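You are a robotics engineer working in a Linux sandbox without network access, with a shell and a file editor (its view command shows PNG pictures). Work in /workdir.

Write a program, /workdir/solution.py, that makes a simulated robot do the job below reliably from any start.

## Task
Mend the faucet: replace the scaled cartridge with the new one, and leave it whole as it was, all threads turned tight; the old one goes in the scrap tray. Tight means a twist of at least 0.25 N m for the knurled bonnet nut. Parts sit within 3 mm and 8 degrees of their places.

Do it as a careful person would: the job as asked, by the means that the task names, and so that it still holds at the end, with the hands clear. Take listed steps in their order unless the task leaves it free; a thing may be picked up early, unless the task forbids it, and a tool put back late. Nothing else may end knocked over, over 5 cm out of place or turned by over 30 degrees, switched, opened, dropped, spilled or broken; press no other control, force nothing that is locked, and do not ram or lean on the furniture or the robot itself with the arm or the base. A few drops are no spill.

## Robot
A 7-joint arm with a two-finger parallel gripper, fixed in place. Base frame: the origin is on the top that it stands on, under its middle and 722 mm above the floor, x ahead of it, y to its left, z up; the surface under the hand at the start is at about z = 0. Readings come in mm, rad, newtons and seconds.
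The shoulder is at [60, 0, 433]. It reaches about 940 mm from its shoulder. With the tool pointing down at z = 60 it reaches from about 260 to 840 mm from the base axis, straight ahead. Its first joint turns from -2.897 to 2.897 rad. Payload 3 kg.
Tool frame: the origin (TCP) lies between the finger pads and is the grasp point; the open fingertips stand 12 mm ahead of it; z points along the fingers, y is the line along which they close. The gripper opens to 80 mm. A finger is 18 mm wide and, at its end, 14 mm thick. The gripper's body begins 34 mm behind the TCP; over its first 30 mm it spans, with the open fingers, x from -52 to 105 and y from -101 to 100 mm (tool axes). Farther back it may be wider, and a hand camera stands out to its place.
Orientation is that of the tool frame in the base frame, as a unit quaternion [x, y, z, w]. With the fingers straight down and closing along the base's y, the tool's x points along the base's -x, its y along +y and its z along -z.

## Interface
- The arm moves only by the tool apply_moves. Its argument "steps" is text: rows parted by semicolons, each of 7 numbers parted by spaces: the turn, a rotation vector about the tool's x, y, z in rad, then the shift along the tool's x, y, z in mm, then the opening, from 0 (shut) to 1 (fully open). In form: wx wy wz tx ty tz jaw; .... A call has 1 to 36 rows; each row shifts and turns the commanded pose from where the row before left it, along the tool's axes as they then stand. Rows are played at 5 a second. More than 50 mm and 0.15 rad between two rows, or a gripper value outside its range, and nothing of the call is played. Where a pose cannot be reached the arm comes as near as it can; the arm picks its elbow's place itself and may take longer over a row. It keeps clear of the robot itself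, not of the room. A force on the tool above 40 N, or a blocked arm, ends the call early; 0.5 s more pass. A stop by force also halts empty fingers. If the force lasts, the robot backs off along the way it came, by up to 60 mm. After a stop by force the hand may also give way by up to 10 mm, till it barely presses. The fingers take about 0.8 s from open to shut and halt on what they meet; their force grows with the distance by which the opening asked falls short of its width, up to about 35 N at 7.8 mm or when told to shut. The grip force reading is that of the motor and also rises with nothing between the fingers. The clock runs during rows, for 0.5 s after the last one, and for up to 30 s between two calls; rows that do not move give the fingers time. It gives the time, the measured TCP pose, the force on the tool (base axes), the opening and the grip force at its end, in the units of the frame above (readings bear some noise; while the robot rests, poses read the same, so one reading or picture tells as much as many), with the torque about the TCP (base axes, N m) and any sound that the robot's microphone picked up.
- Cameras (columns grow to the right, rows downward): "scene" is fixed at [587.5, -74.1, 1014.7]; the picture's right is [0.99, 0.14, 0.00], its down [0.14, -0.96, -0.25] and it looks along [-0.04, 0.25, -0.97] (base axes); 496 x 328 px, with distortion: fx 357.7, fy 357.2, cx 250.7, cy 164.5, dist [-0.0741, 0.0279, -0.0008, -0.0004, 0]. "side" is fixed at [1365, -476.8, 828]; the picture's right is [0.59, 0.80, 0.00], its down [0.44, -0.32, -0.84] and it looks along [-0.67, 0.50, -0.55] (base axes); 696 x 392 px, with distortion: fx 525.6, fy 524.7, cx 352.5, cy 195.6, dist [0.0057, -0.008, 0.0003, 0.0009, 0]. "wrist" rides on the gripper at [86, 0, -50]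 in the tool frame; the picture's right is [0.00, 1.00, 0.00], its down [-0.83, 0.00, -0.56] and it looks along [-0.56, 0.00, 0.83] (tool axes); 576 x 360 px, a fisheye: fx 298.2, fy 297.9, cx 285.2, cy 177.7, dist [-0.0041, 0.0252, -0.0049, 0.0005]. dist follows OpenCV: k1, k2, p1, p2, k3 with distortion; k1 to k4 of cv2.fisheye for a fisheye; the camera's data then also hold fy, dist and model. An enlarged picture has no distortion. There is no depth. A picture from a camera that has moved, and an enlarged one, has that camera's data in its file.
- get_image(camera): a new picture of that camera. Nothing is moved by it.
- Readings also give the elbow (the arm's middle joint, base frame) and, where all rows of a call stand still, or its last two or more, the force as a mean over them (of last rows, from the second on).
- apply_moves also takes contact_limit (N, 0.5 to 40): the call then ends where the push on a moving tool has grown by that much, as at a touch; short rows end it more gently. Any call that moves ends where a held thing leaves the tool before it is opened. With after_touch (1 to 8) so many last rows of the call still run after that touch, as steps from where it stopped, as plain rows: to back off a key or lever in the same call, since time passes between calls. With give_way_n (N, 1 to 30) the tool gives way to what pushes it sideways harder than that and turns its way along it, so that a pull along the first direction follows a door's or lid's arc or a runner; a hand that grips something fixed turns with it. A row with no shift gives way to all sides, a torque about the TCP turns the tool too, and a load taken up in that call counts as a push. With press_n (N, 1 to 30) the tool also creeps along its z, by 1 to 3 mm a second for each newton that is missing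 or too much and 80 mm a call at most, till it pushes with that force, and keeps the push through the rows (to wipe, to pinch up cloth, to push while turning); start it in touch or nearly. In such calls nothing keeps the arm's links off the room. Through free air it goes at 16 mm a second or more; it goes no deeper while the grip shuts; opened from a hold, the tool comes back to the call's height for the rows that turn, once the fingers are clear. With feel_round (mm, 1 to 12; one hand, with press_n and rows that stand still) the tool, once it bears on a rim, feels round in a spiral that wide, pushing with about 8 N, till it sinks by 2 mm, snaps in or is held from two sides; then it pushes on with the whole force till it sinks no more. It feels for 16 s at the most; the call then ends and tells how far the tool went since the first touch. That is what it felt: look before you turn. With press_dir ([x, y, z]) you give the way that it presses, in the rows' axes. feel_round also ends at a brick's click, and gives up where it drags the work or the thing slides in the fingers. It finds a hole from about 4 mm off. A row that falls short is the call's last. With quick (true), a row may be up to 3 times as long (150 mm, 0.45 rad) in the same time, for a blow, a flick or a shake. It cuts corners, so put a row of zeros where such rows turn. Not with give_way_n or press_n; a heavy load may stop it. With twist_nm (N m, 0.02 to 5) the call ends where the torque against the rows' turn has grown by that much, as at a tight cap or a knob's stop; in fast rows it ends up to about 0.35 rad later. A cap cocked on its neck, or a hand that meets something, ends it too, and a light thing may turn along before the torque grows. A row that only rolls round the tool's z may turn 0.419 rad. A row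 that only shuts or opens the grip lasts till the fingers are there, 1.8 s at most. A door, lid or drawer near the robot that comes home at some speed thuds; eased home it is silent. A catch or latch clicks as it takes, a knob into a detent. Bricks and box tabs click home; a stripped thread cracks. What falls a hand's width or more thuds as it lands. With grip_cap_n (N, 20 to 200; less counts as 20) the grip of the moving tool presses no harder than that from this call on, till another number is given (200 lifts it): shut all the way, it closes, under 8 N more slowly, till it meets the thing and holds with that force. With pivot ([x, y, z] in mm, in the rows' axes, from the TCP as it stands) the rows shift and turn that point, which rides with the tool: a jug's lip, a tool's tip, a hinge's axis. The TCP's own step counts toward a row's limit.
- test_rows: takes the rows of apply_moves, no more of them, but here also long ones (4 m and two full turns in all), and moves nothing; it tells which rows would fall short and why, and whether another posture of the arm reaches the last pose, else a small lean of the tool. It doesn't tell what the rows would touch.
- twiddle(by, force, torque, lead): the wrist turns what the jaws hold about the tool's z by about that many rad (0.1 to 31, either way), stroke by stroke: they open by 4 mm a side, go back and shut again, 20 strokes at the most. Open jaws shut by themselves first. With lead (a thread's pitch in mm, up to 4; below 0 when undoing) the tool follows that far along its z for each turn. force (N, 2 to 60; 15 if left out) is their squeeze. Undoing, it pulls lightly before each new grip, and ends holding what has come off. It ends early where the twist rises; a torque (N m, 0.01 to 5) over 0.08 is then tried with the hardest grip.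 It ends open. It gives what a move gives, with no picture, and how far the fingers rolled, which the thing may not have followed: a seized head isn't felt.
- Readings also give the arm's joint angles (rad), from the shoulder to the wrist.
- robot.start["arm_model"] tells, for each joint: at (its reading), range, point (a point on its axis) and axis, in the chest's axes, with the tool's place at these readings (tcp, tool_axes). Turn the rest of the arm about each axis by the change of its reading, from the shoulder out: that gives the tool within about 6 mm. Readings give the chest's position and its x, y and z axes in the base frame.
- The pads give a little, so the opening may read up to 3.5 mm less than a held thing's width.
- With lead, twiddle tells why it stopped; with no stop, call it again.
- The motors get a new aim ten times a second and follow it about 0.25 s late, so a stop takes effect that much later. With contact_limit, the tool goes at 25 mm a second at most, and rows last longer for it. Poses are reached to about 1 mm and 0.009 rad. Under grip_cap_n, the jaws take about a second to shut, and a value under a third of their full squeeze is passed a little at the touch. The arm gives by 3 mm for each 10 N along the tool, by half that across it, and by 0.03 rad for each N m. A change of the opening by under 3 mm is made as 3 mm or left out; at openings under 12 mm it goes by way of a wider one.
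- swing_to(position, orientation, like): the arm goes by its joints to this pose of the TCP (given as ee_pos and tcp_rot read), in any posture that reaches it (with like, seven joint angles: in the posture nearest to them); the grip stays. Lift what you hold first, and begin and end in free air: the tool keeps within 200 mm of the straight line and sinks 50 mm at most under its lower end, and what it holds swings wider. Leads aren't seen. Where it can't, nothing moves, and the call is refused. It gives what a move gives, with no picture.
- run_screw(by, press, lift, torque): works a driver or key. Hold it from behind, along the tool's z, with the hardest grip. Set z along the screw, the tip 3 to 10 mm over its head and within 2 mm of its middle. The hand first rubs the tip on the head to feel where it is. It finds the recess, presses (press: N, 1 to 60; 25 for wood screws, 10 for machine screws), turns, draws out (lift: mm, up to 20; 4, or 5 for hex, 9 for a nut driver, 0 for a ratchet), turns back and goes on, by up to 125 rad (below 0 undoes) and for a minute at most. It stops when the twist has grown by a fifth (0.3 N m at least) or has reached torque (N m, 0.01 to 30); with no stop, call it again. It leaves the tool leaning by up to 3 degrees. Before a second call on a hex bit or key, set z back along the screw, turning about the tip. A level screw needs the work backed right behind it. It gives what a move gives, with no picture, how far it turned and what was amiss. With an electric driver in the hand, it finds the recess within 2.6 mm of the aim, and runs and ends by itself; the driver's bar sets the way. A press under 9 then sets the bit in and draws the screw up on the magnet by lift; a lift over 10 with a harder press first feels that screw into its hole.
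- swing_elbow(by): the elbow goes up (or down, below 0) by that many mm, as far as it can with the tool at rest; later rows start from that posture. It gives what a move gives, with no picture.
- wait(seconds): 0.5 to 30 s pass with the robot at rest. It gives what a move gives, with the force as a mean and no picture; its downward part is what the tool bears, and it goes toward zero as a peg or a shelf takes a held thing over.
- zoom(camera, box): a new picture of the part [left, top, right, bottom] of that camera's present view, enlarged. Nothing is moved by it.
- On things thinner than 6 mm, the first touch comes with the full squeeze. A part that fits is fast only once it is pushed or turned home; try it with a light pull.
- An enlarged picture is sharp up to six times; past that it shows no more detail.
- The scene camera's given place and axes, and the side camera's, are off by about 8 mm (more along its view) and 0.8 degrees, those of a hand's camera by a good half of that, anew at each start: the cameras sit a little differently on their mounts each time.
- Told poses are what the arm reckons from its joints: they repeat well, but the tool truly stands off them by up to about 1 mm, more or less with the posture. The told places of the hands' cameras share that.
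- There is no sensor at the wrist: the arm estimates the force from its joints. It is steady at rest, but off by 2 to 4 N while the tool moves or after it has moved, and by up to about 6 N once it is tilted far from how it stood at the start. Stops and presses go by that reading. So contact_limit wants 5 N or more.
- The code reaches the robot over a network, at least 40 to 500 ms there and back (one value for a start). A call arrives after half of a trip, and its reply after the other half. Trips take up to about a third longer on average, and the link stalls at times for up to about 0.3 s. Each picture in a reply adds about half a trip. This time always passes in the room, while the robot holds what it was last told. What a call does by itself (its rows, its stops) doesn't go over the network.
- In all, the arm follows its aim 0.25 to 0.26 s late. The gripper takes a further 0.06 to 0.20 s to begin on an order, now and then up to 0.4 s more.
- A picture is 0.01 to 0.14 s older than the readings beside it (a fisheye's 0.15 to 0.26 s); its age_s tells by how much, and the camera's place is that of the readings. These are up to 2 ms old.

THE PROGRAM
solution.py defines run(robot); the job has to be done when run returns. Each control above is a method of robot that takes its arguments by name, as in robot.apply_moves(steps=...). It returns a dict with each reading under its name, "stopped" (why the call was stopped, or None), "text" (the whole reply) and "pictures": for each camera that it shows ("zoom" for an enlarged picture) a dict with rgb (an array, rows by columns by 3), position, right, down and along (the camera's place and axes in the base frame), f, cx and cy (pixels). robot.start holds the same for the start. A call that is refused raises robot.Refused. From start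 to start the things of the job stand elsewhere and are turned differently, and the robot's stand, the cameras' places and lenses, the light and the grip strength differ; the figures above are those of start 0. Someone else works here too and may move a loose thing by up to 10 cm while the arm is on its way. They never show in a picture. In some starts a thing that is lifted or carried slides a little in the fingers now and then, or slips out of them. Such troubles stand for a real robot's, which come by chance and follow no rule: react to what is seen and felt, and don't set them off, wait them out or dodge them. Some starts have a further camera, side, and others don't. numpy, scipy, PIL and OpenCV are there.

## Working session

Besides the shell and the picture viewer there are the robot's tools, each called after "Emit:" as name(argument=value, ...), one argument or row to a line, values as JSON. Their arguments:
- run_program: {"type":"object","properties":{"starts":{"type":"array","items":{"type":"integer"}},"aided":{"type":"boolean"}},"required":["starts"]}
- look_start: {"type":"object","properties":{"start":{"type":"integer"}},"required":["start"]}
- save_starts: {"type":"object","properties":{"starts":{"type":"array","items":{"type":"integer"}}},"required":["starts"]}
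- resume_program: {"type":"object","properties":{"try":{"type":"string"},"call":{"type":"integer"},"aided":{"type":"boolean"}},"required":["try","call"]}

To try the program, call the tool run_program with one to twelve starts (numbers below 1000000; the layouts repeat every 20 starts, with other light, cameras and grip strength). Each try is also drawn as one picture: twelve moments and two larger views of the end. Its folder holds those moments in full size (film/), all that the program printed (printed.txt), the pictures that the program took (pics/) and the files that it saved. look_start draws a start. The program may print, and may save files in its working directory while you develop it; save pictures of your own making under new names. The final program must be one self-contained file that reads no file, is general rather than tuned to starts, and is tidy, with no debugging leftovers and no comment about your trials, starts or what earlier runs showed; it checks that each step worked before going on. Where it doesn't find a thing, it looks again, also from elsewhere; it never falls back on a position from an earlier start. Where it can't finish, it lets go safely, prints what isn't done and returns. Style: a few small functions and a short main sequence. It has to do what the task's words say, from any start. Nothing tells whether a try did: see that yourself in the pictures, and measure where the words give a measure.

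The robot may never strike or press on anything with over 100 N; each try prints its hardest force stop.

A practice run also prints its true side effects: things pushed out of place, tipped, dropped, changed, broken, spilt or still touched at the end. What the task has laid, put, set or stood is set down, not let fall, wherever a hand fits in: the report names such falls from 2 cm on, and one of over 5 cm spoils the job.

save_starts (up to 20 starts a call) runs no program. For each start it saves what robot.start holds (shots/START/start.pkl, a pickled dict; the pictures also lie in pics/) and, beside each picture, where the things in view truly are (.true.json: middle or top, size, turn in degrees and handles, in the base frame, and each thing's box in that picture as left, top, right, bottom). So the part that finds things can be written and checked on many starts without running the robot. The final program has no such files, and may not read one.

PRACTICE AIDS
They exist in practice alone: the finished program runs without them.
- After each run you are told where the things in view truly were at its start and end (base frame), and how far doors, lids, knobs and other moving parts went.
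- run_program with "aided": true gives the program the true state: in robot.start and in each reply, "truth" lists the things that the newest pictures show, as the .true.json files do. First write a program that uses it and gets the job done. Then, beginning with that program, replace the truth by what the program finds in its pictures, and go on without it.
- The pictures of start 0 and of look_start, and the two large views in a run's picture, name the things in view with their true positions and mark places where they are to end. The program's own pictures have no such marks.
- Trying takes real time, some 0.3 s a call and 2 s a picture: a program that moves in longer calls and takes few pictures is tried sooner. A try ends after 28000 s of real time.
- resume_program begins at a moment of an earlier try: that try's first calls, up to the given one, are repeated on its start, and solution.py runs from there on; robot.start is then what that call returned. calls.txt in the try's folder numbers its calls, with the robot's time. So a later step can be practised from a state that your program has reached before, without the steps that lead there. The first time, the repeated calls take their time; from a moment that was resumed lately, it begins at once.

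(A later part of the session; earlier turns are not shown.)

Emit:
run_program(
  starts=[20,21,22,23,24,25,26,27,28,29,30,31],
  aided=true,
)

```text
start 20: the program ran to its end; ended at 254 s after 132 calls; force stops 2, the hardest at 40 N; side effects: wj cartridge old was dropped, not set down; picture: runs/014_start20/film.png
truly, at the start (base frame, mm): new cartridge middle [348.0, 300.0, 32.0], turned -127.0 degrees; knurled bonnet nut middle [530.0, 165.0, 93.0], turned 0.0 degrees; faucet lever middle [530.0, 132.0, 129.0], turned 0.0 degrees; scrap tray top [800.0, 145.0, 4.0], turned 0.0 degrees; faucet leaflet middle [533.0, 495.0, 133.0], turned -9.0 degrees
truly, at the end (base frame, mm): new cartridge middle [347.0, 300.0, 32.0], turned -128.0 degrees; knurled bonnet nut middle [634.0, 148.0, 27.0], turned -180.0 degrees; faucet lever middle [629.0, 0.0, 14.0], turned -133.0 degrees; scaled cartridge middle [633.0, 147.0, 32.0], turned -16.0 degrees; scrap tray top [800.0, 145.0, 4.0], turned 0.0 degrees; scrap tray middle [800.0, 145.0, 14.0], turned 0.0 degrees; valve box middle [910.0, -65.0, 25.0], turned 10.0 degrees
ed in row 10: the force on the tool changed by as much as was ask']
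    tw 101.0 103.4 68.8 ['fingers rolled: -15.882']
    tw 132.6 110.5 53.8 ['fingers rolled: -6.283', 'stopped: it has come off its thread and is still held']
grip knurled bonnet nut [-0.  1.  8.] yaw 120 tilt 1 w 53.5 t 133.6
    go 135.4 145.3 16.9 ['stopped in row 7: the held thing left the tool; the commanded pose is ']
lift knurled bonnet nut [ 0. -0. 48.] yaw 121 tilt 0 w 16.9 t 135.4
carried knurled bonnet nut [-233.   56.  -51.] yaw -32 tilt 0 w 0.0 t 144.1
    go 151.2 12.4 0.0 ['stopped in row 11: the force on the tool changed by as much as was ask']
    go 161.7 119.2 50.0 ['stopped in row 2: the force on the tool passed its limit at 40 N (the ']
grip scaled cartridge [ 1. -1. 21.] yaw 119 tilt 0 w 22.7 t 163.1
lift scaled cartridge [ 1. -0. 22.] yaw 119 tilt 0 w 22.7 t 165.3
    go 168.0 199.1 0.0 ['heard: thud', 'stopped in row 5: the held thing left the tool; the commanded pose is ']
carried scaled cartridge [ 80. 146.  79.] yaw 103 tilt 0 w 0.0 t 169.6
{'name': 'scrap tray', 'centre': [800.0, 145.0, 14.0], 'size': [130.0, 100.0, 28.0], 'yaw': 0.0, 'tilt': 0, 'foot_top_z': [0.0, 28.0]}
far {'name': 'new cartridge', 'centre': [348.0, 300.0, 32.0], 'size': [35.0, 38.0, 64.0], 'yaw': -127.0, 'tilt': 0, 'foot_top_z': [0.0, 64.0]}
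grip new cartridge [ 0.  1. 15.] yaw -43 tilt 0 w 22.9 t 197.4
lift new cartridge [ 0.  1. 15.] yaw -43 tilt 0 w 22.9 t 198.5
carried new cartridge [-0.  1. 15.] yaw -43 tilt 0 w 22.9 t 202.4
    go 209.3 46.9 22.9 ['stopped in row 11: the force on the tool changed by as much as was ask']
far {'name': 'knurled bonnet nut', 'centre': [634.0, 148.0, 27.0], 'size': [54.0, 54.0, 19.0], 'yaw': -180.0, 'tilt': 0, 'foot_top_z': [18.0, 37.0]}
    go 222.7 76.4 79.7 ['stopped in row 8: the force on the tool passed its limit at 40 N (the ']
    go 223.7 75.5 79.9 ['stopped in row 2: the force on the tool changed by as much as was aske']
far {'name': 'faucet lever', 'centre': [660.0, -39.0, 18.0], 'size': [44.0, 110.0, 36.0], 'yaw': 0.0, 'tilt': 0, 'foot_top_z': [0.0, 36.0]}
grip faucet lever [33.  0. -4.] yaw 90 tilt 0 w 43.9 t 240.4
lift faucet lever [32. -0. -4.] yaw 90 tilt 0 w 43.9 t 241.5
carried faucet lever [33. -1. -5.] yaw 90 tilt 0 w 43.9 t 245.8
    go 248.6 198.4 5.8 ['heard: thud', 'stopped in row 7: the held thing left the tool; the commanded pose is ']
    go 252.0 23.2 0.0 ['stopped in row 6: the force on the tool changed by as much as was aske']

start 21: the program ran to its end; ended at 377 s after 147 calls; force stops 0; side effects: none; picture: runs/014_start21/film.png
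truly, at the start (base frame, mm): new cartridge middle [271.0, 245.0, 32.0], turned -102.0 degrees; knurled bonnet nut middle [235.0, 530.0, 93.0], turned 90.0 degrees; faucet lever middle [268.0, 530.0, 129.0], turned 90.0 degrees; scrap tray top [255.0, 800.0, 4.0], turned 90.0 degrees; faucet leaflet middle [-3.0, 470.0, 133.0], turned 110.0 degrees
truly, at the end (base frame, mm): new cartridge middle [269.0, 245.0, 32.0], turned -102.0 degrees; knurled bonnet nut middle [359.0, 658.0, 10.0], turned -115.0 degrees; faucet lever middle [438.0, 359.0, 18.0], turned 91.0 degrees; scaled cartridge middle [242.0, 827.0, 36.0], turned 102.0 degrees; scrap tray top [255.0, 800.0, 4.0], turned 90.0 degrees; faucet leaflet middle [-3.0, 470.0, 133.0], turned 110.0 degrees
ried faucet lever [33.  1. -3.] yaw 90 tilt 0 w 44.0 t 23.0
    go 31.6 14.6 44.0 ['stopped in row 10: the force on the tool changed by as much as was ask']
    tw 109.9 103.5 68.0 ['fingers rolled: -15.882']
    tw 171.7 105.6 67.3 ['fingers rolled: -7.383', 'stopped: it turns too hard, or the strokes slip, at about 1.09 N m']
    tw 185.3 105.4 68.2 ['fingers rolled: -0.524', 'stopped: it turns too hard, or the strokes slip, at about 1.10 N m']
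grip knurled bonnet nut [0. 0. 8.] yaw -54 tilt 0 w 53.2 t 187.3
lift knurled bonnet nut [ 0.  0. 15.] yaw -49 tilt 0 w 52.4 t 191.0
carried knurled bonnet nut [ 1.  0. 15.] yaw -48 tilt 0 w 52.4 t 196.9
    go 204.9 23.8 52.4 ['stopped in row 7: the force on the tool changed by as much as was aske']
grip scaled cartridge [-0. -1. 15.] yaw 158 tilt 1 w 23.0 t 219.6
lift scaled cartridge [ 0. -2. 15.] yaw 158 tilt 0 w 23.0 t 222.8
carried scaled cartridge [ 0. -1. 14.] yaw 157 tilt 23 w 23.0 t 229.4
{'name': 'scrap tray', 'centre': [255.0, 800.0, 14.0], 'size': [130.0, 100.0, 28.0], 'yaw': 90.0, 'tilt': 0, 'foot_top_z': [0.0, 28.0]}
    go 238.8 53.5 23.0 ['stopped in row 11: the force on the tool changed by as much as was ask']
far {'name': 'new cartridge', 'centre': [271.0, 245.0, 32.0], 'size': [35.0, 38.0, 64.0], 'yaw': -102.0, 'tilt': 0, 'foot_top_z': [0.0, 64.0]}
grip new cartridge [-1.  1. 15.] yaw -17 tilt 0 w 22.6 t 267.9
lift new cartridge [ 0.  2. 15.] yaw -17 tilt 0 w 22.6 t 269.8
carried new cartridge [-0.  1. 15.] yaw -17 tilt 0 w 22.6 t 276.0
    go 286.1 47.0 22.6 ['stopped in row 10: the force on the tool changed by as much as was ask']
far {'name': 'knurled bonnet nut', 'centre': [364.0, 660.0, 10.0], 'size': [54.0, 54.0, 19.0], 'yaw': -116.0, 'tilt': 0, 'foot_top_z': [0.0, 19.0]}
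grip knurled bonnet nut [ 0. -0.  5.] yaw -48 tilt 0 w 52.2 t 313.2
lift knurled bonnet nut [ 0. -0.  6.] yaw -48 tilt 0 w 52.2 t 315.3
carried knurled bonnet nut [ 1. -0.  5.] yaw -48 tilt 0 w 52.2 t 321.6
    go 330.3 15.0 52.2 ['stopped in row 10: the force on the tool changed by as much as was ask']
far {'name': 'faucet lever', 'centre': [438.0, 360.0, 18.0], 'size': [44.0, 110.0, 36.0], 'yaw': 90.0, 'tilt': 0, 'foot_top_z': [0.0, 36.0]}
grip faucet lever [33. -1. -4.] yaw 91 tilt 0 w 44.0 t 356.1
lift faucet lever [33. -0. -4.] yaw 91 tilt 0 w 44.0 t 358.0
carried faucet lever [33. -1. -4.] yaw 91 tilt 0 w 44.0 t 365.2
    go 374.2 14.4 44.0 ['stopped in row 10: the force on the tool changed by as much as was ask']

start 22: the program ran to its end; ended at 327 s after 147 calls; force stops 0; side effects: none; picture: runs/014_start22/film.png
truly, at the start (base frame, mm): new cartridge middle [168.0, 541.0, 32.0], turned 116.0 degrees; knurled bonnet nut middle [258.0, 491.0, 93.0], turned 45.0 degrees; faucet lever middle [281.0, 468.0, 129.0], turned 45.0 degrees; scrap tray top [463.0, 668.0, 4.0], turned 45.0 degrees; faucet leaflet middle [75.0, 724.0, 133.0], turned 33.0 degrees
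truly, at the end (base frame, mm): new cartridge middle [169.0, 544.0, 32.0], turned 131.0 degrees; knurled bonnet nut middle [260.0, 310.0, 10.0], turned -133.0 degrees; faucet lever middle [516.0, 418.0, 18.0], turned 44.0 degrees; scaled cartridge middle [275.0, 490.0, 112.0], turned 30.0 degrees; scrap tray top [463.0, 668.0, 4.0], turned 45.0 degrees; scrap tray middle [463.0, 668.0, 14.0], turned 45.0 degrees; valve box middle [689.0, 598.0, 25.0], turned 55.0 degrees
]
lift faucet lever [33. -0. -4.] yaw 90 tilt 0 w 43.9 t 17.0
carried faucet lever [33.  0. -3.] yaw 90 tilt 0 w 43.9 t 22.1
    go 29.9 14.5 43.9 ['stopped in row 10: the force on the tool changed by as much as was ask']
    tw 110.0 104.5 67.3 ['fingers rolled: -15.882']
    tw 168.1 111.0 53.3 ['fingers rolled: -10.472', 'stopped: it has come off its thread and is still held']
grip knurled bonnet nut [-1.  1.  9.] yaw -52 tilt 1 w 52.8 t 169.3
lift knurled bonnet nut [-1.  0.  9.] yaw -52 tilt 1 w 52.8 t 172.6
carried knurled bonnet nut [-1.  0.  9.] yaw -51 tilt 1 w 52.8 t 181.6
    go 189.3 18.3 52.8 ['stopped in row 9: the force on the tool changed by as much as was aske']
grip scaled cartridge [ 1. -1. 14.] yaw 113 tilt 0 w 22.9 t 200.3
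    go 202.6 140.3 10.1 ['stopped in row 6: the held thing left the tool; the commanded pose is ']
lift scaled cartridge [-0. -1. 40.] yaw 107 tilt 0 w 10.1 t 202.6
    go 204.3 198.9 0.0 ['stopped in row 2: the held thing left the tool; the commanded pose is ']
carried scaled cartridge NOT SEEN 0.0
{'name': 'scrap tray', 'centre': [463.0, 668.0, 14.0], 'size': [130.0, 100.0, 28.0], 'yaw': 45.0, 'tilt': 0, 'foot_top_z': [0.0, 28.0]}
far {'name': 'new cartridge', 'centre': [168.0, 541.0, 32.0], 'size': [35.0, 38.0, 64.0], 'yaw': 116.0, 'tilt': 0, 'foot_top_z': [0.0, 64.0]}
grip new cartridge [-0. -1. 16.] yaw 167 tilt 0 w 22.9 t 239.0
lift new cartridge [-1. -2. 16.] yaw 167 tilt 0 w 22.9 t 240.5
carried new cartridge [-1. -2. 16.] yaw 167 tilt 0 w 22.9 t 244.5
    go 250.3 58.3 8.8 ['stopped in row 4: the held thing left the tool; the commanded pose is ']
far {'name': 'knurled bonnet nut', 'centre': [259.0, 309.0, 10.0], 'size': [54.0, 54.0, 19.0], 'yaw': -136.0, 'tilt': 0, 'foot_top_z': [0.0, 19.0]}
grip knurled bonnet nut [-1. -0.  6.] yaw -52 tilt 0 w 53.0 t 272.6
lift knurled bonnet nut [-1. -1.  7.] yaw -52 tilt 0 w 53.0 t 274.2
carried knurled bonnet nut [-1. -1.  6.] yaw -49 tilt 0 w 52.5 t 279.1
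    go 287.1 15.7 52.5 ['stopped in row 10: the force on the tool changed by as much as was ask']
far {'name': 'faucet lever', 'centre': [515.0, 418.0, 18.0], 'size': [44.0, 110.0, 36.0], 'yaw': 45.0, 'tilt': 0, 'foot_top_z': [0.0, 36.0]}
grip faucet lever [34. -0. -3.] yaw 89 tilt 0 w 43.9 t 309.8
lift faucet lever [34. -1. -4.] yaw 89 tilt 0 w 43.9 t 311.3
carried faucet lever [33. -0. -3.] yaw 89 tilt 0 w 43.9 t 316.4
    go 324.4 15.5 43.9 ['stopped in row 10: the force on the tool changed by as much as was ask']

start 23: the program ran to its end; ended at 283 s after 130 calls; force stops 2, the hardest at 40 N; side effects: wj lever is still touched; picture: runs/014_start23/film.png
truly, at the start (base frame, mm): new cartridge middle [736.0, 389.0, 32.0], turned -111.0 degrees; knurled bonnet nut middle [590.0, 216.0, 93.0], turned -135.0 degrees; faucet lever middle [567.0, 239.0, 129.0], turned -135.0 degrees; scrap tray top [385.0, 39.0, 4.0], turned -135.0 degrees; valve box middle [159.0, 110.0, 25.0], turned -125.0 degrees; scrap tray middle [385.0, 39.0, 14.0], turned -135.0 degrees
truly, at the end (base frame, mm): new cartridge middle [734.0, 390.0, 32.0], turned -110.0 degrees; knurled bonnet nut middle [384.0, 38.0, 31.0], turned 64.0 degrees; faucet lever middle [375.0, 231.0, 78.0], turned -135.0 degrees; scaled cartridge middle [384.0, 39.0, 36.0], turned -151.0 degrees; scrap tray top [385.0, 39.0, 4.0], turned -135.0 degrees; scrap tray middle [385.0, 39.0, 14.0], turned -135.0 degrees; valve box middle [159.0, 110.0, 25.0], turned -125.0 degrees; faucet leaflet middle [723.0, 75.0, 133.0], turned -133.0 degrees
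.] yaw -90 tilt 0 w 44.1 t 16.6
carried faucet lever [-33.   0.  -3.] yaw -90 tilt 0 w 44.1 t 21.4
    go 28.6 15.0 44.1 ['stopped in row 9: the force on the tool changed by as much as was aske']
    tw 104.8 102.8 66.0 ['fingers rolled: -15.882']
    tw 147.2 109.2 53.1 ['fingers rolled: -7.33', 'stopped: it has come off its thread and is still held']
grip knurled bonnet nut [-0.  0.  6.] yaw 8 tilt 1 w 53.1 t 148.3
    go 150.6 152.7 43.2 ['stopped in row 8: the held thing left the tool; the commanded pose is ']
lift knurled bonnet nut [ 1. -1. 56.] yaw 10 tilt 0 w 43.2 t 150.6
carried knurled bonnet nut [236. -29. -51.] yaw 166 tilt 0 w 0.0 t 158.7
    go 166.3 12.9 0.0 ['stopped in row 11: the force on the tool changed by as much as was ask']
    go 177.7 119.6 50.1 ['stopped in row 2: the force on the tool passed its limit at 40 N (the ']
grip scaled cartridge [ 0.  2. 22.] yaw -15 tilt 1 w 22.5 t 179.2
lift scaled cartridge [-0.  1. 22.] yaw -15 tilt 0 w 22.5 t 181.8
carried scaled cartridge [ 1.  1. 22.] yaw -15 tilt 1 w 22.5 t 187.1
{'name': 'scrap tray', 'centre': [385.0, 39.0, 14.0], 'size': [130.0, 100.0, 28.0], 'yaw': -135.0, 'tilt': 0, 'foot_top_z': [0.0, 28.0]}
    go 193.4 57.7 22.5 ['stopped in row 6: the force on the tool changed by as much as was aske']
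far {'name': 'new cartridge', 'centre': [736.0, 389.0, 32.0], 'size': [35.0, 38.0, 64.0], 'yaw': -111.0, 'tilt': 0, 'foot_top_z': [0.0, 64.0]}
grip new cartridge [ 1.  2. 14.] yaw 9 tilt 0 w 22.8 t 218.8
lift new cartridge [ 1.  2. 15.] yaw 9 tilt 0 w 22.8 t 220.3
carried new cartridge [-0.  2. 18.] yaw 9 tilt 0 w 22.8 t 225.1
    go 232.9 49.8 22.8 ['stopped in row 10: the force on the tool changed by as much as was ask']
far {'name': 'knurled bonnet nut', 'centre': [384.0, 38.0, 31.0], 'size': [54.0, 54.0, 19.0], 'yaw': 64.0, 'tilt': 0, 'foot_top_z': [22.0, 41.0]}
    go 246.6 76.9 79.8 ['stopped in row 6: the force on the tool passed its limit at 40 N (the ']
    go 248.1 76.5 79.8 ['stopped in row 4: the force on the tool changed by as much as was aske']
far {'name': 'faucet lever', 'centre': [383.0, 238.0, 18.0], 'size': [44.0, 110.0, 36.0], 'yaw': -135.0, 'tilt': 0, 'foot_top_z': [0.0, 36.0]}
grip faucet lever [-34.   0.  -3.] yaw -90 tilt 0 w 44.1 t 266.8
lift faucet lever [-34.   0.  -3.] yaw -90 tilt 0 w 44.1 t 268.4
carried faucet lever [-33.   0.  -3.] yaw -90 tilt 0 w 44.1 t 273.0
    go 280.5 14.9 43.8 ['stopped in row 10: the force on the tool changed by as much as was ask']

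start 24: the program ran to its end; ended at 263 s after 129 calls; force stops 2, the hardest at 40 N; side effects: wj lever is still touched; picture: runs/014_start24/film.png
truly, at the start (base frame, mm): new cartridge middle [212.0, 376.0, 32.0], turned 61.0 degrees; knurled bonnet nut middle [329.0, 421.0, 93.0], turned 45.0 degrees; faucet lever middle [352.0, 397.0, 129.0], turned 45.0 degrees; scrap tray top [534.0, 598.0, 4.0], turned 45.0 degrees
truly, at the end (base frame, mm): new cartridge middle [214.0, 377.0, 32.0], turned 62.0 degrees; knurled bonnet nut middle [329.0, 421.0, 98.0], turned -124.0 degrees; faucet lever middle [530.0, 392.0, 78.0], turned 45.0 degrees; scaled cartridge middle [330.0, 420.0, 98.0], turned 47.0 degrees; scrap tray top [534.0, 598.0, 4.0], turned 45.0 degrees; scrap tray middle [534.0, 598.0, 14.0], turned 45.0 degrees; valve box middle [760.0, 527.0, 25.0], turned 55.0 degrees; faucet leaflet middle [140.0, 570.0, 133.0], turned 49.0 degrees
 pop']
lift faucet lever [34. -0. -2.] yaw 90 tilt 0 w 44.0 t 16.1
carried faucet lever [33. -1. -4.] yaw 90 tilt 0 w 44.0 t 20.9
    go 28.1 14.6 44.0 ['stopped in row 11: the force on the tool changed by as much as was ask']
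    tw 105.9 105.3 67.2 ['fingers rolled: -16.057']
    tw 138.1 111.9 52.0 ['fingers rolled: -6.283', 'stopped: it has come off its thread and is still held']
grip knurled bonnet nut [ 0.  1. 10.] yaw 135 tilt 1 w 51.8 t 139.2
    go 140.8 137.2 29.5 ['stopped in row 5: the held thing left the tool; the commanded pose is ']
lift knurled bonnet nut [ 0.  0. 40.] yaw 135 tilt 0 w 29.5 t 140.8
    go 142.0 197.7 0.0 ['stopped in row 2: the held thing left the tool; the commanded pose is ']
carried knurled bonnet nut [-218.   98.  -52.] yaw -9 tilt 0 w 0.0 t 150.0
    go 168.6 118.5 50.0 ['stopped in row 2: the force on the tool passed its limit at 40 N (the ']
grip scaled cartridge [ 1. -1. 21.] yaw 128 tilt 0 w 22.2 t 170.0
lift scaled cartridge [ 1. -2. 21.] yaw 128 tilt 0 w 22.2 t 172.4
    go 174.3 200.6 0.0 ['stopped in row 1: the held thing left the tool; the commanded pose is ']
carried scaled cartridge NOT SEEN 0.0
{'name': 'scrap tray', 'centre': [534.0, 598.0, 14.0], 'size': [130.0, 100.0, 28.0], 'yaw': 45.0, 'tilt': 0, 'foot_top_z': [0.0, 28.0]}
far {'name': 'new cartridge', 'centre': [212.0, 376.0, 32.0], 'size': [35.0, 38.0, 64.0], 'yaw': 61.0, 'tilt': 0, 'foot_top_z': [0.0, 64.0]}
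grip new cartridge [ 0. -1. 15.] yaw 113 tilt 0 w 22.8 t 203.5
lift new cartridge [ 0. -1. 15.] yaw 113 tilt 0 w 22.8 t 204.7
carried new cartridge [ 0. -1. 15.] yaw 113 tilt 0 w 22.8 t 208.7
    go 215.2 47.0 22.8 ['stopped in row 10: the force on the tool changed by as much as was ask']
far {'name': 'knurled bonnet nut', 'centre': [329.0, 421.0, 98.0], 'size': [54.0, 54.0, 19.0], 'yaw': -124.0, 'tilt': 0, 'foot_top_z': [88.0, 107.0]}
    go 228.5 76.4 79.8 ['stopped in row 6: the force on the tool passed its limit at 40 N (the ']
    go 229.6 76.0 79.8 ['stopped in row 2: the force on the tool changed by as much as was aske']
far {'name': 'faucet lever', 'centre': [538.0, 399.0, 18.0], 'size': [44.0, 110.0, 36.0], 'yaw': 45.0, 'tilt': 0, 'foot_top_z': [0.0, 36.0]}
grip faucet lever [33. -0. -4.] yaw 90 tilt 0 w 44.0 t 247.4
lift faucet lever [32. -1. -4.] yaw 90 tilt 0 w 44.0 t 248.7
carried faucet lever [33.  0. -3.] yaw 90 tilt 0 w 44.0 t 253.1
    go 260.2 14.4 43.9 ['stopped in row 10: the force on the tool changed by as much as was ask']

start 25: the program ran to its end; ended at 304 s after 146 calls; force stops 0; side effects: none; picture: runs/014_start25/film.png
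truly, at the start (base frame, mm): new cartridge middle [583.0, -289.0, 32.0], turned 70.0 degrees; knurled bonnet nut middle [463.0, -202.0, 93.0], turned 135.0 degrees; faucet lever middle [486.0, -178.0, 129.0], turned 135.0 degrees; scrap tray top [286.0, 4.0, 4.0], turned 135.0 degrees; faucet leaflet middle [348.0, -481.0, 133.0], turned 132.0 degrees
truly, at the end (base frame, mm): new cartridge middle [583.0, -289.0, 32.0], turned 70.0 degrees; knurled bonnet nut middle [675.0, -173.0, 10.0], turned 131.0 degrees; faucet lever middle [536.0, 55.0, 18.0], turned 134.0 degrees; scaled cartridge middle [295.0, 15.0, 36.0], turned 12.0 degrees; scrap tray top [286.0, 4.0, 4.0], turned 135.0 degrees; scrap tray middle [286.0, 4.0, 14.0], turned 135.0 degrees; valve box middle [357.0, 230.0, 25.0], turned 145.0 degrees
 44.1 t 8.1
    go 11.5 146.0 44.1 ['heard: pop']
lift faucet lever [-34.   0.  -3.] yaw -90 tilt 0 w 44.1 t 12.5
carried faucet lever [-33.   1.  -3.] yaw -90 tilt 0 w 44.1 t 17.8
    go 25.4 15.1 44.1 ['stopped in row 9: the force on the tool changed by as much as was aske']
    tw 103.6 103.2 67.1 ['fingers rolled: -15.708']
    tw 134.9 108.5 52.3 ['fingers rolled: -6.283', 'stopped: it has come off its thread and is still held']
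grip knurled bonnet nut [ 1. -0.  6.] yaw -75 tilt 1 w 51.9 t 136.1
lift knurled bonnet nut [ 1. -0. 11.] yaw -75 tilt 0 w 51.9 t 139.4
carried knurled bonnet nut [ 1.  1. 12.] yaw -75 tilt 0 w 51.9 t 148.2
    go 155.7 20.8 51.9 ['stopped in row 9: the force on the tool changed by as much as was aske']
grip scaled cartridge [-3.  1. 15.] yaw -71 tilt 0 w 23.0 t 169.1
lift scaled cartridge [-2.  1. 14.] yaw -71 tilt 0 w 23.0 t 172.1
carried scaled cartridge [-2.  0. 15.] yaw -69 tilt 22 w 23.0 t 180.1
{'name': 'scrap tray', 'centre': [286.0, 4.0, 14.0], 'size': [130.0, 100.0, 28.0], 'yaw': 135.0, 'tilt': 0, 'foot_top_z': [0.0, 28.0]}
    go 187.5 53.6 23.0 ['stopped in row 9: the force on the tool changed by as much as was aske']
far {'name': 'new cartridge', 'centre': [583.0, -289.0, 32.0], 'size': [35.0, 38.0, 64.0], 'yaw': 70.0, 'tilt': 0, 'foot_top_z': [0.0, 64.0]}
grip new cartridge [ 0. -0. 15.] yaw -136 tilt 0 w 23.0 t 212.9
lift new cartridge [ 1. -1. 15.] yaw -136 tilt 0 w 23.0 t 214.6
carried new cartridge [ 1. -1. 16.] yaw -136 tilt 0 w 23.0 t 219.1
    go 226.9 47.5 23.0 ['stopped in row 11: the force on the tool changed by as much as was ask']
far {'name': 'knurled bonnet nut', 'centre': [676.0, -173.0, 10.0], 'size': [54.0, 54.0, 19.0], 'yaw': 131.0, 'tilt': 0, 'foot_top_z': [0.0, 19.0]}
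grip knurled bonnet nut [0. 0. 6.] yaw -75 tilt 0 w 51.9 t 248.4
lift knurled bonnet nut [-1. -0.  7.] yaw -75 tilt 0 w 51.9 t 249.9
carried knurled bonnet nut [ 0. -0.  6.] yaw -75 tilt 0 w 51.9 t 255.0
    go 263.3 15.7 51.9 ['stopped in row 11: the force on the tool changed by as much as was ask']
far {'name': 'faucet lever', 'centre': [536.0, 55.0, 18.0], 'size': [44.0, 110.0, 36.0], 'yaw': 135.0, 'tilt': 0, 'foot_top_z': [0.0, 36.0]}
grip faucet lever [-33.  -0.  -3.] yaw -91 tilt 0 w 44.1 t 286.3
lift faucet lever [-33.  -1.  -4.] yaw -91 tilt 0 w 44.1 t 287.9
carried faucet lever [-33.  -1.  -4.] yaw -91 tilt 0 w 44.1 t 293.0
    go 301.1 14.3 44.1 ['stopped in row 10: the force on the tool changed by as much as was ask']

start 26: the program crashed; ended at 0 s after 0 calls; force stops 0; side effects: none; picture: runs/014_start26/film.png
truly, at the start (base frame, mm): new cartridge middle [397.0, 195.0, 32.0], turned 62.0 degrees; knurled bonnet nut middle [329.0, 421.0, 93.0], turned 45.0 degrees; faucet lever middle [352.0, 397.0, 129.0], turned 45.0 degrees; scrap tray top [534.0, 598.0, 4.0], turned 45.0 degrees; faucet leaflet middle [81.0, 572.0, 133.0], turned 59.0 degrees
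truly, at the end (base frame, mm): new cartridge middle [397.0, 195.0, 32.0], turned 62.0 degrees; knurled bonnet nut middle [329.0, 421.0, 93.0], turned 45.0 degrees; faucet lever middle [352.0, 397.0, 129.0], turned 45.0 degrees; scrap tray top [534.0, 598.0, 4.0], turned 45.0 degrees; faucet leaflet middle [81.0, 572.0, 133.0], turned 59.0 degrees
Traceback (most recent call last):
  File "solution.py", line 165, in run
    L = spots[0]; N = [s for s in spots if np.linalg.norm(s - L) > 200][0]
                      ~~~~~~~~~~~~~~~~~~~~~~~~~~~~~~~~~~~~~~~~~~~~~~~~~^^^
IndexError: list index out of range

start 27: the program crashed; ended at 0 s after 0 calls; force stops 0; side effects: none; picture: runs/014_start27/film.png
truly, at the start (base frame, mm): new cartridge middle [401.0, 276.0, 32.0], turned -6.0 degrees; knurled bonnet nut middle [329.0, 421.0, 93.0], turned 45.0 degrees; faucet lever middle [352.0, 398.0, 129.0], turned 45.0 degrees; scrap tray top [534.0, 598.0, 4.0], turned 45.0 degrees; faucet leaflet middle [88.0, 558.0, 133.0], turned 51.0 degrees
truly, at the end (base frame, mm): new cartridge middle [401.0, 276.0, 32.0], turned -6.0 degrees; knurled bonnet nut middle [329.0, 421.0, 93.0], turned 45.0 degrees; faucet lever middle [352.0, 398.0, 129.0], turned 45.0 degrees; scrap tray top [534.0, 598.0, 4.0], turned 45.0 degrees; faucet leaflet middle [88.0, 558.0, 133.0], turned 51.0 degrees
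Traceback (most recent call last):
  File "solution.py", line 165, in run
    L = spots[0]; N = [s for s in spots if np.linalg.norm(s - L) > 200][0]
                      ~~~~~~~~~~~~~~~~~~~~~~~~~~~~~~~~~~~~~~~~~~~~~~~~~^^^
IndexError: list index out of range

start 28: the program ran to its end; ended at 298 s after 149 calls; force stops 1, the hardest at 40 N; side effects: none; picture: runs/014_start28/film.png
truly, at the start (base frame, mm): new cartridge middle [722.0, 193.0, 32.0], turned -31.0 degrees; knurled bonnet nut middle [570.0, 135.0, 93.0], turned -180.0 degrees; faucet lever middle [570.0, 168.0, 129.0], turned 180.0 degrees; scrap tray top [300.0, 155.0, 4.0], turned 180.0 degrees; faucet leaflet middle [521.0, -71.0, 133.0], turned -176.0 degrees
truly, at the end (base frame, mm): new cartridge middle [728.0, 166.0, 32.0], turned -33.0 degrees; knurled bonnet nut middle [752.0, 370.0, 10.0], turned -168.0 degrees; faucet lever middle [440.0, 368.0, 18.0], turned -180.0 degrees; scaled cartridge middle [299.0, 158.0, 36.0], turned -164.0 degrees; scrap tray top [300.0, 155.0, 4.0], turned 180.0 degrees; scrap tray middle [300.0, 155.0, 14.0], turned 180.0 degrees; valve box middle [190.0, 365.0, 25.0], turned -170.0 degrees; faucet leaflet middle [521.0, -71.0, 133.0], turned -176.0 degrees
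: it has come off its thread and is still held']
grip knurled bonnet nut [0. 0. 5.] yaw -62 tilt 1 w 53.6 t 140.8
lift knurled bonnet nut [0. 1. 5.] yaw -62 tilt 1 w 53.6 t 143.9
carried knurled bonnet nut [-0.  1.  6.] yaw -67 tilt 0 w 53.3 t 151.8
    go 159.3 15.7 53.3 ['stopped in row 11: the force on the tool changed by as much as was ask']
grip scaled cartridge [-1.  0. 15.] yaw -61 tilt 0 w 22.9 t 172.0
lift scaled cartridge [-2.  1. 15.] yaw -61 tilt 0 w 22.9 t 175.1
carried scaled cartridge [-3.  2. 14.] yaw -61 tilt 0 w 22.9 t 181.3
{'name': 'scrap tray', 'centre': [300.0, 155.0, 14.0], 'size': [130.0, 100.0, 28.0], 'yaw': 180.0, 'tilt': 0, 'foot_top_z': [0.0, 28.0]}
    go 188.2 53.7 22.9 ['stopped in row 9: the force on the tool changed by as much as was aske']
far {'name': 'new cartridge', 'centre': [722.0, 193.0, 32.0], 'size': [35.0, 38.0, 64.0], 'yaw': -31.0, 'tilt': 0, 'foot_top_z': [0.0, 64.0]}
    go 201.4 28.5 79.8 ['stopped in row 3: the force on the tool passed its limit at 40 N (the ']
near {'name': 'new cartridge', 'centre': [721.0, 192.0, 32.0], 'size': [35.0, 38.0, 64.0], 'yaw': -31.0, 'tilt': 0, 'foot_top_z': [0.0, 64.0]}
grip new cartridge [ 0.  1. 15.] yaw 88 tilt 0 w 22.6 t 212.2
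    go 213.7 107.8 0.0 ['stopped in row 2: the held thing left the tool; the commanded pose is ']
lift new cartridge [18. -9. 76.] yaw 87 tilt 0 w 0.0 t 213.7
carried new cartridge [-107. -112.  186.] yaw 87 tilt 0 w 0.0 t 217.8
    go 224.3 55.7 0.0 ['stopped in row 7: the force on the tool changed by as much as was aske']
far {'name': 'knurled bonnet nut', 'centre': [699.0, 336.0, 10.0], 'size': [54.0, 54.0, 19.0], 'yaw': -168.0, 'tilt': 0, 'foot_top_z': [0.0, 19.0]}
near {'name': 'knurled bonnet nut', 'centre': [752.0, 370.0, 10.0], 'size': [54.0, 54.0, 19.0], 'yaw': -168.0, 'tilt': 0, 'foot_top_z': [0.0, 19.0]}
grip knurled bonnet nut [-2. -1. 32.] yaw -66 tilt 0 w 0.0 t 243.8
lift knurled bonnet nut [-3. -2. 92.] yaw -66 tilt 0 w 0.0 t 245.2
carried knurled bonnet nut [-271. -131.  202.] yaw -66 tilt 0 w 0.0 t 250.3
far {'name': 'faucet lever', 'centre': [440.0, 368.0, 18.0], 'size': [44.0, 110.0, 36.0], 'yaw': 180.0, 'tilt': 0, 'foot_top_z': [0.0, 36.0]}
grip faucet lever [-34.  -0.  -4.] yaw -90 tilt 0 w 43.9 t 281.8
lift faucet lever [-34.  -1.  -4.] yaw -90 tilt 0 w 43.9 t 283.1
carried faucet lever [-33.  -0.  -4.] yaw -90 tilt 0 w 43.9 t 287.9
    go 295.5 13.5 43.9 ['stopped in row 10: the force on the tool changed by as much as was ask']

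start 29: the program ran to its end; ended at 365 s after 149 calls; force stops 0; side effects: none; picture: runs/014_start29/film.png
truly, at the start (base frame, mm): new cartridge middle [295.0, 376.0, 32.0], turned -174.0 degrees; knurled bonnet nut middle [329.0, 492.0, 93.0], turned 45.0 degrees; faucet lever middle [352.0, 468.0, 129.0], turned 45.0 degrees; scrap tray top [534.0, 668.0, 4.0], turned 45.0 degrees; faucet leaflet middle [102.0, 542.0, 133.0], turned 60.0 degrees
truly, at the end (base frame, mm): new cartridge middle [296.0, 376.0, 32.0], turned -174.0 degrees; knurled bonnet nut middle [547.0, 465.0, 10.0], turned 51.0 degrees; faucet lever middle [457.0, 281.0, 18.0], turned 50.0 degrees; scaled cartridge middle [539.0, 673.0, 36.0], turned -6.0 degrees; scrap tray top [534.0, 668.0, 4.0], turned 45.0 degrees; scrap tray middle [534.0, 668.0, 14.0], turned 45.0 degrees; faucet leaflet middle [102.0, 542.0, 133.0], turned 60.0 degrees; valve box middle [760.0, 598.0, 25.0], turned 55.0 degrees
.3 68.2 ['fingers rolled: -15.708']
    tw 174.5 105.7 67.7 ['fingers rolled: -10.873']
    tw 212.3 113.3 53.1 ['fingers rolled: -4.259', 'stopped: it has come off its thread and is still held']
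grip knurled bonnet nut [-0.  0. 11.] yaw 129 tilt 0 w 53.0 t 213.4
lift knurled bonnet nut [ 1. -0. 11.] yaw 129 tilt 0 w 53.0 t 216.6
carried knurled bonnet nut [ 1. -0. 11.] yaw 129 tilt 1 w 53.0 t 221.7
    go 224.1 201.1 0.0 ['heard: thud', 'stopped in row 5: the held thing left the tool; the commanded pose is ']
    go 228.0 31.6 0.0 ['stopped in row 3: the force on the tool changed by as much as was aske']
grip scaled cartridge [ 2. -1. 15.] yaw 113 tilt 0 w 23.0 t 240.4
lift scaled cartridge [ 2. -1. 15.] yaw 113 tilt 0 w 23.0 t 243.2
carried scaled cartridge [ 2. -1. 16.] yaw 112 tilt 12 w 23.0 t 248.7
{'name': 'scrap tray', 'centre': [534.0, 668.0, 14.0], 'size': [130.0, 100.0, 28.0], 'yaw': 45.0, 'tilt': 0, 'foot_top_z': [0.0, 28.0]}
    go 255.9 53.4 23.0 ['stopped in row 11: the force on the tool changed by as much as was ask']
far {'name': 'new cartridge', 'centre': [295.0, 376.0, 32.0], 'size': [35.0, 38.0, 64.0], 'yaw': -174.0, 'tilt': 0, 'foot_top_z': [0.0, 64.0]}
grip new cartridge [-0. -1. 15.] yaw -89 tilt 0 w 22.7 t 278.9
lift new cartridge [-1. -0. 14.] yaw -89 tilt 0 w 22.7 t 280.3
carried new cartridge [-1. -0. 15.] yaw -89 tilt 0 w 22.7 t 284.3
    go 291.4 46.7 22.7 ['stopped in row 11: the force on the tool changed by as much as was ask']
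far {'name': 'knurled bonnet nut', 'centre': [547.0, 465.0, 10.0], 'size': [54.0, 54.0, 19.0], 'yaw': 51.0, 'tilt': 0, 'foot_top_z': [0.0, 19.0]}
grip knurled bonnet nut [ 1. -1.  5.] yaw 136 tilt 0 w 52.0 t 312.7
lift knurled bonnet nut [ 0. -0.  5.] yaw 136 tilt 0 w 52.0 t 314.3
carried knurled bonnet nut [ 0. -1.  7.] yaw 136 tilt 0 w 52.0 t 319.1
    go 327.1 15.1 52.0 ['stopped in row 11: the force on the tool changed by as much as was ask']
far {'name': 'faucet lever', 'centre': [404.0, 235.0, 18.0], 'size': [44.0, 110.0, 36.0], 'yaw': 45.0, 'tilt': 0, 'foot_top_z': [0.0, 36.0]}
near {'name': 'faucet lever', 'centre': [456.0, 281.0, 18.0], 'size': [44.0, 110.0, 36.0], 'yaw': 49.0, 'tilt': 0, 'foot_top_z': [0.0, 36.0]}
grip faucet lever [34. -3. -4.] yaw 95 tilt 0 w 43.8 t 348.6
lift faucet lever [34. -3. -4.] yaw 95 tilt 0 w 43.8 t 350.0
carried faucet lever [34. -2. -4.] yaw 95 tilt 0 w 43.8 t 354.8
    go 362.5 13.6 43.8 ['stopped in row 10: the force on the tool changed by as much as was ask']

start 30: the program ran to its end; ended at 352 s after 148 calls; force stops 1, the hardest at 40 N; side effects: none; picture: runs/014_start30/film.png
truly, at the start (base frame, mm): new cartridge middle [705.0, 153.0, 32.0], turned -93.0 degrees; knurled bonnet nut middle [570.0, 235.0, 93.0], turned -180.0 degrees; faucet lever middle [570.0, 268.0, 129.0], turned 180.0 degrees; scrap tray top [300.0, 255.0, 4.0], turned 180.0 degrees; scrap tray middle [300.0, 255.0, 14.0], turned 180.0 degrees
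truly, at the end (base frame, mm): new cartridge middle [704.0, 154.0, 32.0], turned -93.0 degrees; knurled bonnet nut middle [701.0, 369.0, 10.0], turned 87.0 degrees; faucet lever middle [420.0, 399.0, 18.0], turned -179.0 degrees; scaled cartridge middle [300.0, 257.0, 36.0], turned -163.0 degrees; scrap tray top [300.0, 255.0, 4.0], turned 180.0 degrees; scrap tray middle [300.0, 255.0, 14.0], turned 180.0 degrees; valve box middle [190.0, 465.0, 25.0], turned -170.0 degrees; faucet leaflet middle [433.0, -75.0, 133.0], turned -162.0 degrees
-0.  -2.] yaw -90 tilt 0 w 44.0 t 19.3
    go 26.4 15.3 44.0 ['stopped in row 11: the force on the tool changed by as much as was ask']
    tw 101.8 105.7 66.9 ['fingers rolled: -15.533']
    tw 134.3 107.0 52.1 ['stopped: the force on the tool passed its limit at 40 N (the readings ', 'fingers rolled: -6.458']
    tw 209.8 109.8 66.6 ['fingers rolled: -5.952', 'stopped: it turns too hard, or the strokes slip, at about 1.10 N m']
grip knurled bonnet nut [-4. -0. 12.] yaw -171 tilt 0 w 52.9 t 211.6
lift knurled bonnet nut [-4. -0. 12.] yaw -171 tilt 0 w 52.9 t 214.6
carried knurled bonnet nut [-3. -0. 13.] yaw -171 tilt 1 w 52.9 t 219.0
    go 225.4 22.5 52.9 ['stopped in row 7: the force on the tool changed by as much as was aske']
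grip scaled cartridge [-1. -0. 15.] yaw -78 tilt 0 w 23.0 t 235.6
lift scaled cartridge [-2.  0. 15.] yaw -78 tilt 0 w 23.0 t 238.2
carried scaled cartridge [-2.  0. 14.] yaw -78 tilt 0 w 23.0 t 242.9
{'name': 'scrap tray', 'centre': [300.0, 255.0, 14.0], 'size': [130.0, 100.0, 28.0], 'yaw': 180.0, 'tilt': 0, 'foot_top_z': [0.0, 28.0]}
    go 249.6 50.7 23.0 ['stopped in row 10: the force on the tool changed by as much as was ask']
far {'name': 'new cartridge', 'centre': [705.0, 153.0, 32.0], 'size': [35.0, 38.0, 64.0], 'yaw': -93.0, 'tilt': 0, 'foot_top_z': [0.0, 64.0]}
grip new cartridge [-1.  1. 15.] yaw 26 tilt 0 w 23.0 t 271.4
lift new cartridge [ 0.  1. 15.] yaw 26 tilt 0 w 23.0 t 272.5
carried new cartridge [-0.  1. 15.] yaw 26 tilt 0 w 23.0 t 276.4
    go 283.3 47.1 23.0 ['stopped in row 11: the force on the tool changed by as much as was ask']
far {'name': 'knurled bonnet nut', 'centre': [701.0, 369.0, 10.0], 'size': [54.0, 54.0, 19.0], 'yaw': 87.0, 'tilt': 0, 'foot_top_z': [0.0, 19.0]}
grip knurled bonnet nut [ 0. -0.  5.] yaw -171 tilt 0 w 52.9 t 303.1
lift knurled bonnet nut [-1. -1.  6.] yaw -171 tilt 0 w 52.9 t 304.3
carried knurled bonnet nut [-0. -1.  6.] yaw -171 tilt 0 w 52.9 t 308.7
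    go 316.0 15.4 52.9 ['stopped in row 11: the force on the tool changed by as much as was ask']
far {'name': 'faucet lever', 'centre': [420.0, 398.0, 18.0], 'size': [44.0, 110.0, 36.0], 'yaw': -180.0, 'tilt': 0, 'foot_top_z': [0.0, 36.0]}
grip faucet lever [-33.   1.  -5.] yaw -89 tilt 0 w 44.0 t 336.5
lift faucet lever [-34.  -0.  -5.] yaw -89 tilt 0 w 44.0 t 337.7
carried faucet lever [-33.   1.  -5.] yaw -89 tilt 0 w 44.0 t 342.0
    go 349.3 13.4 44.0 ['stopped in row 11: the force on the tool changed by as much as was ask']

start 31: the program crashed; ended at 0 s after 0 calls; force stops 0; side effects: none; picture: runs/014_start31/film.png
truly, at the start (base frame, mm): new cartridge middle [86.0, 629.0, 32.0], turned -114.0 degrees; knurled bonnet nut middle [265.0, 570.0, 93.0], turned -90.0 degrees; faucet lever middle [232.0, 570.0, 129.0], turned -90.0 degrees; scrap tray top [245.0, 300.0, 4.0], turned -90.0 degrees
truly, at the end (base frame, mm): new cartridge middle [86.0, 629.0, 32.0], turned -114.0 degrees; knurled bonnet nut middle [265.0, 570.0, 93.0], turned -90.0 degrees; faucet lever middle [232.0, 570.0, 129.0], turned -90.0 degrees; scrap tray top [245.0, 300.0, 4.0], turned -90.0 degrees
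Traceback (most recent call last):
  File "solution.py", line 165, in run
    L = spots[0]; N = [s for s in spots if np.linalg.norm(s - L) > 200][0]
                      ~~~~~~~~~~~~~~~~~~~~~~~~~~~~~~~~~~~~~~~~~~~~~~~~~^^^
IndexError: list index out of range
```

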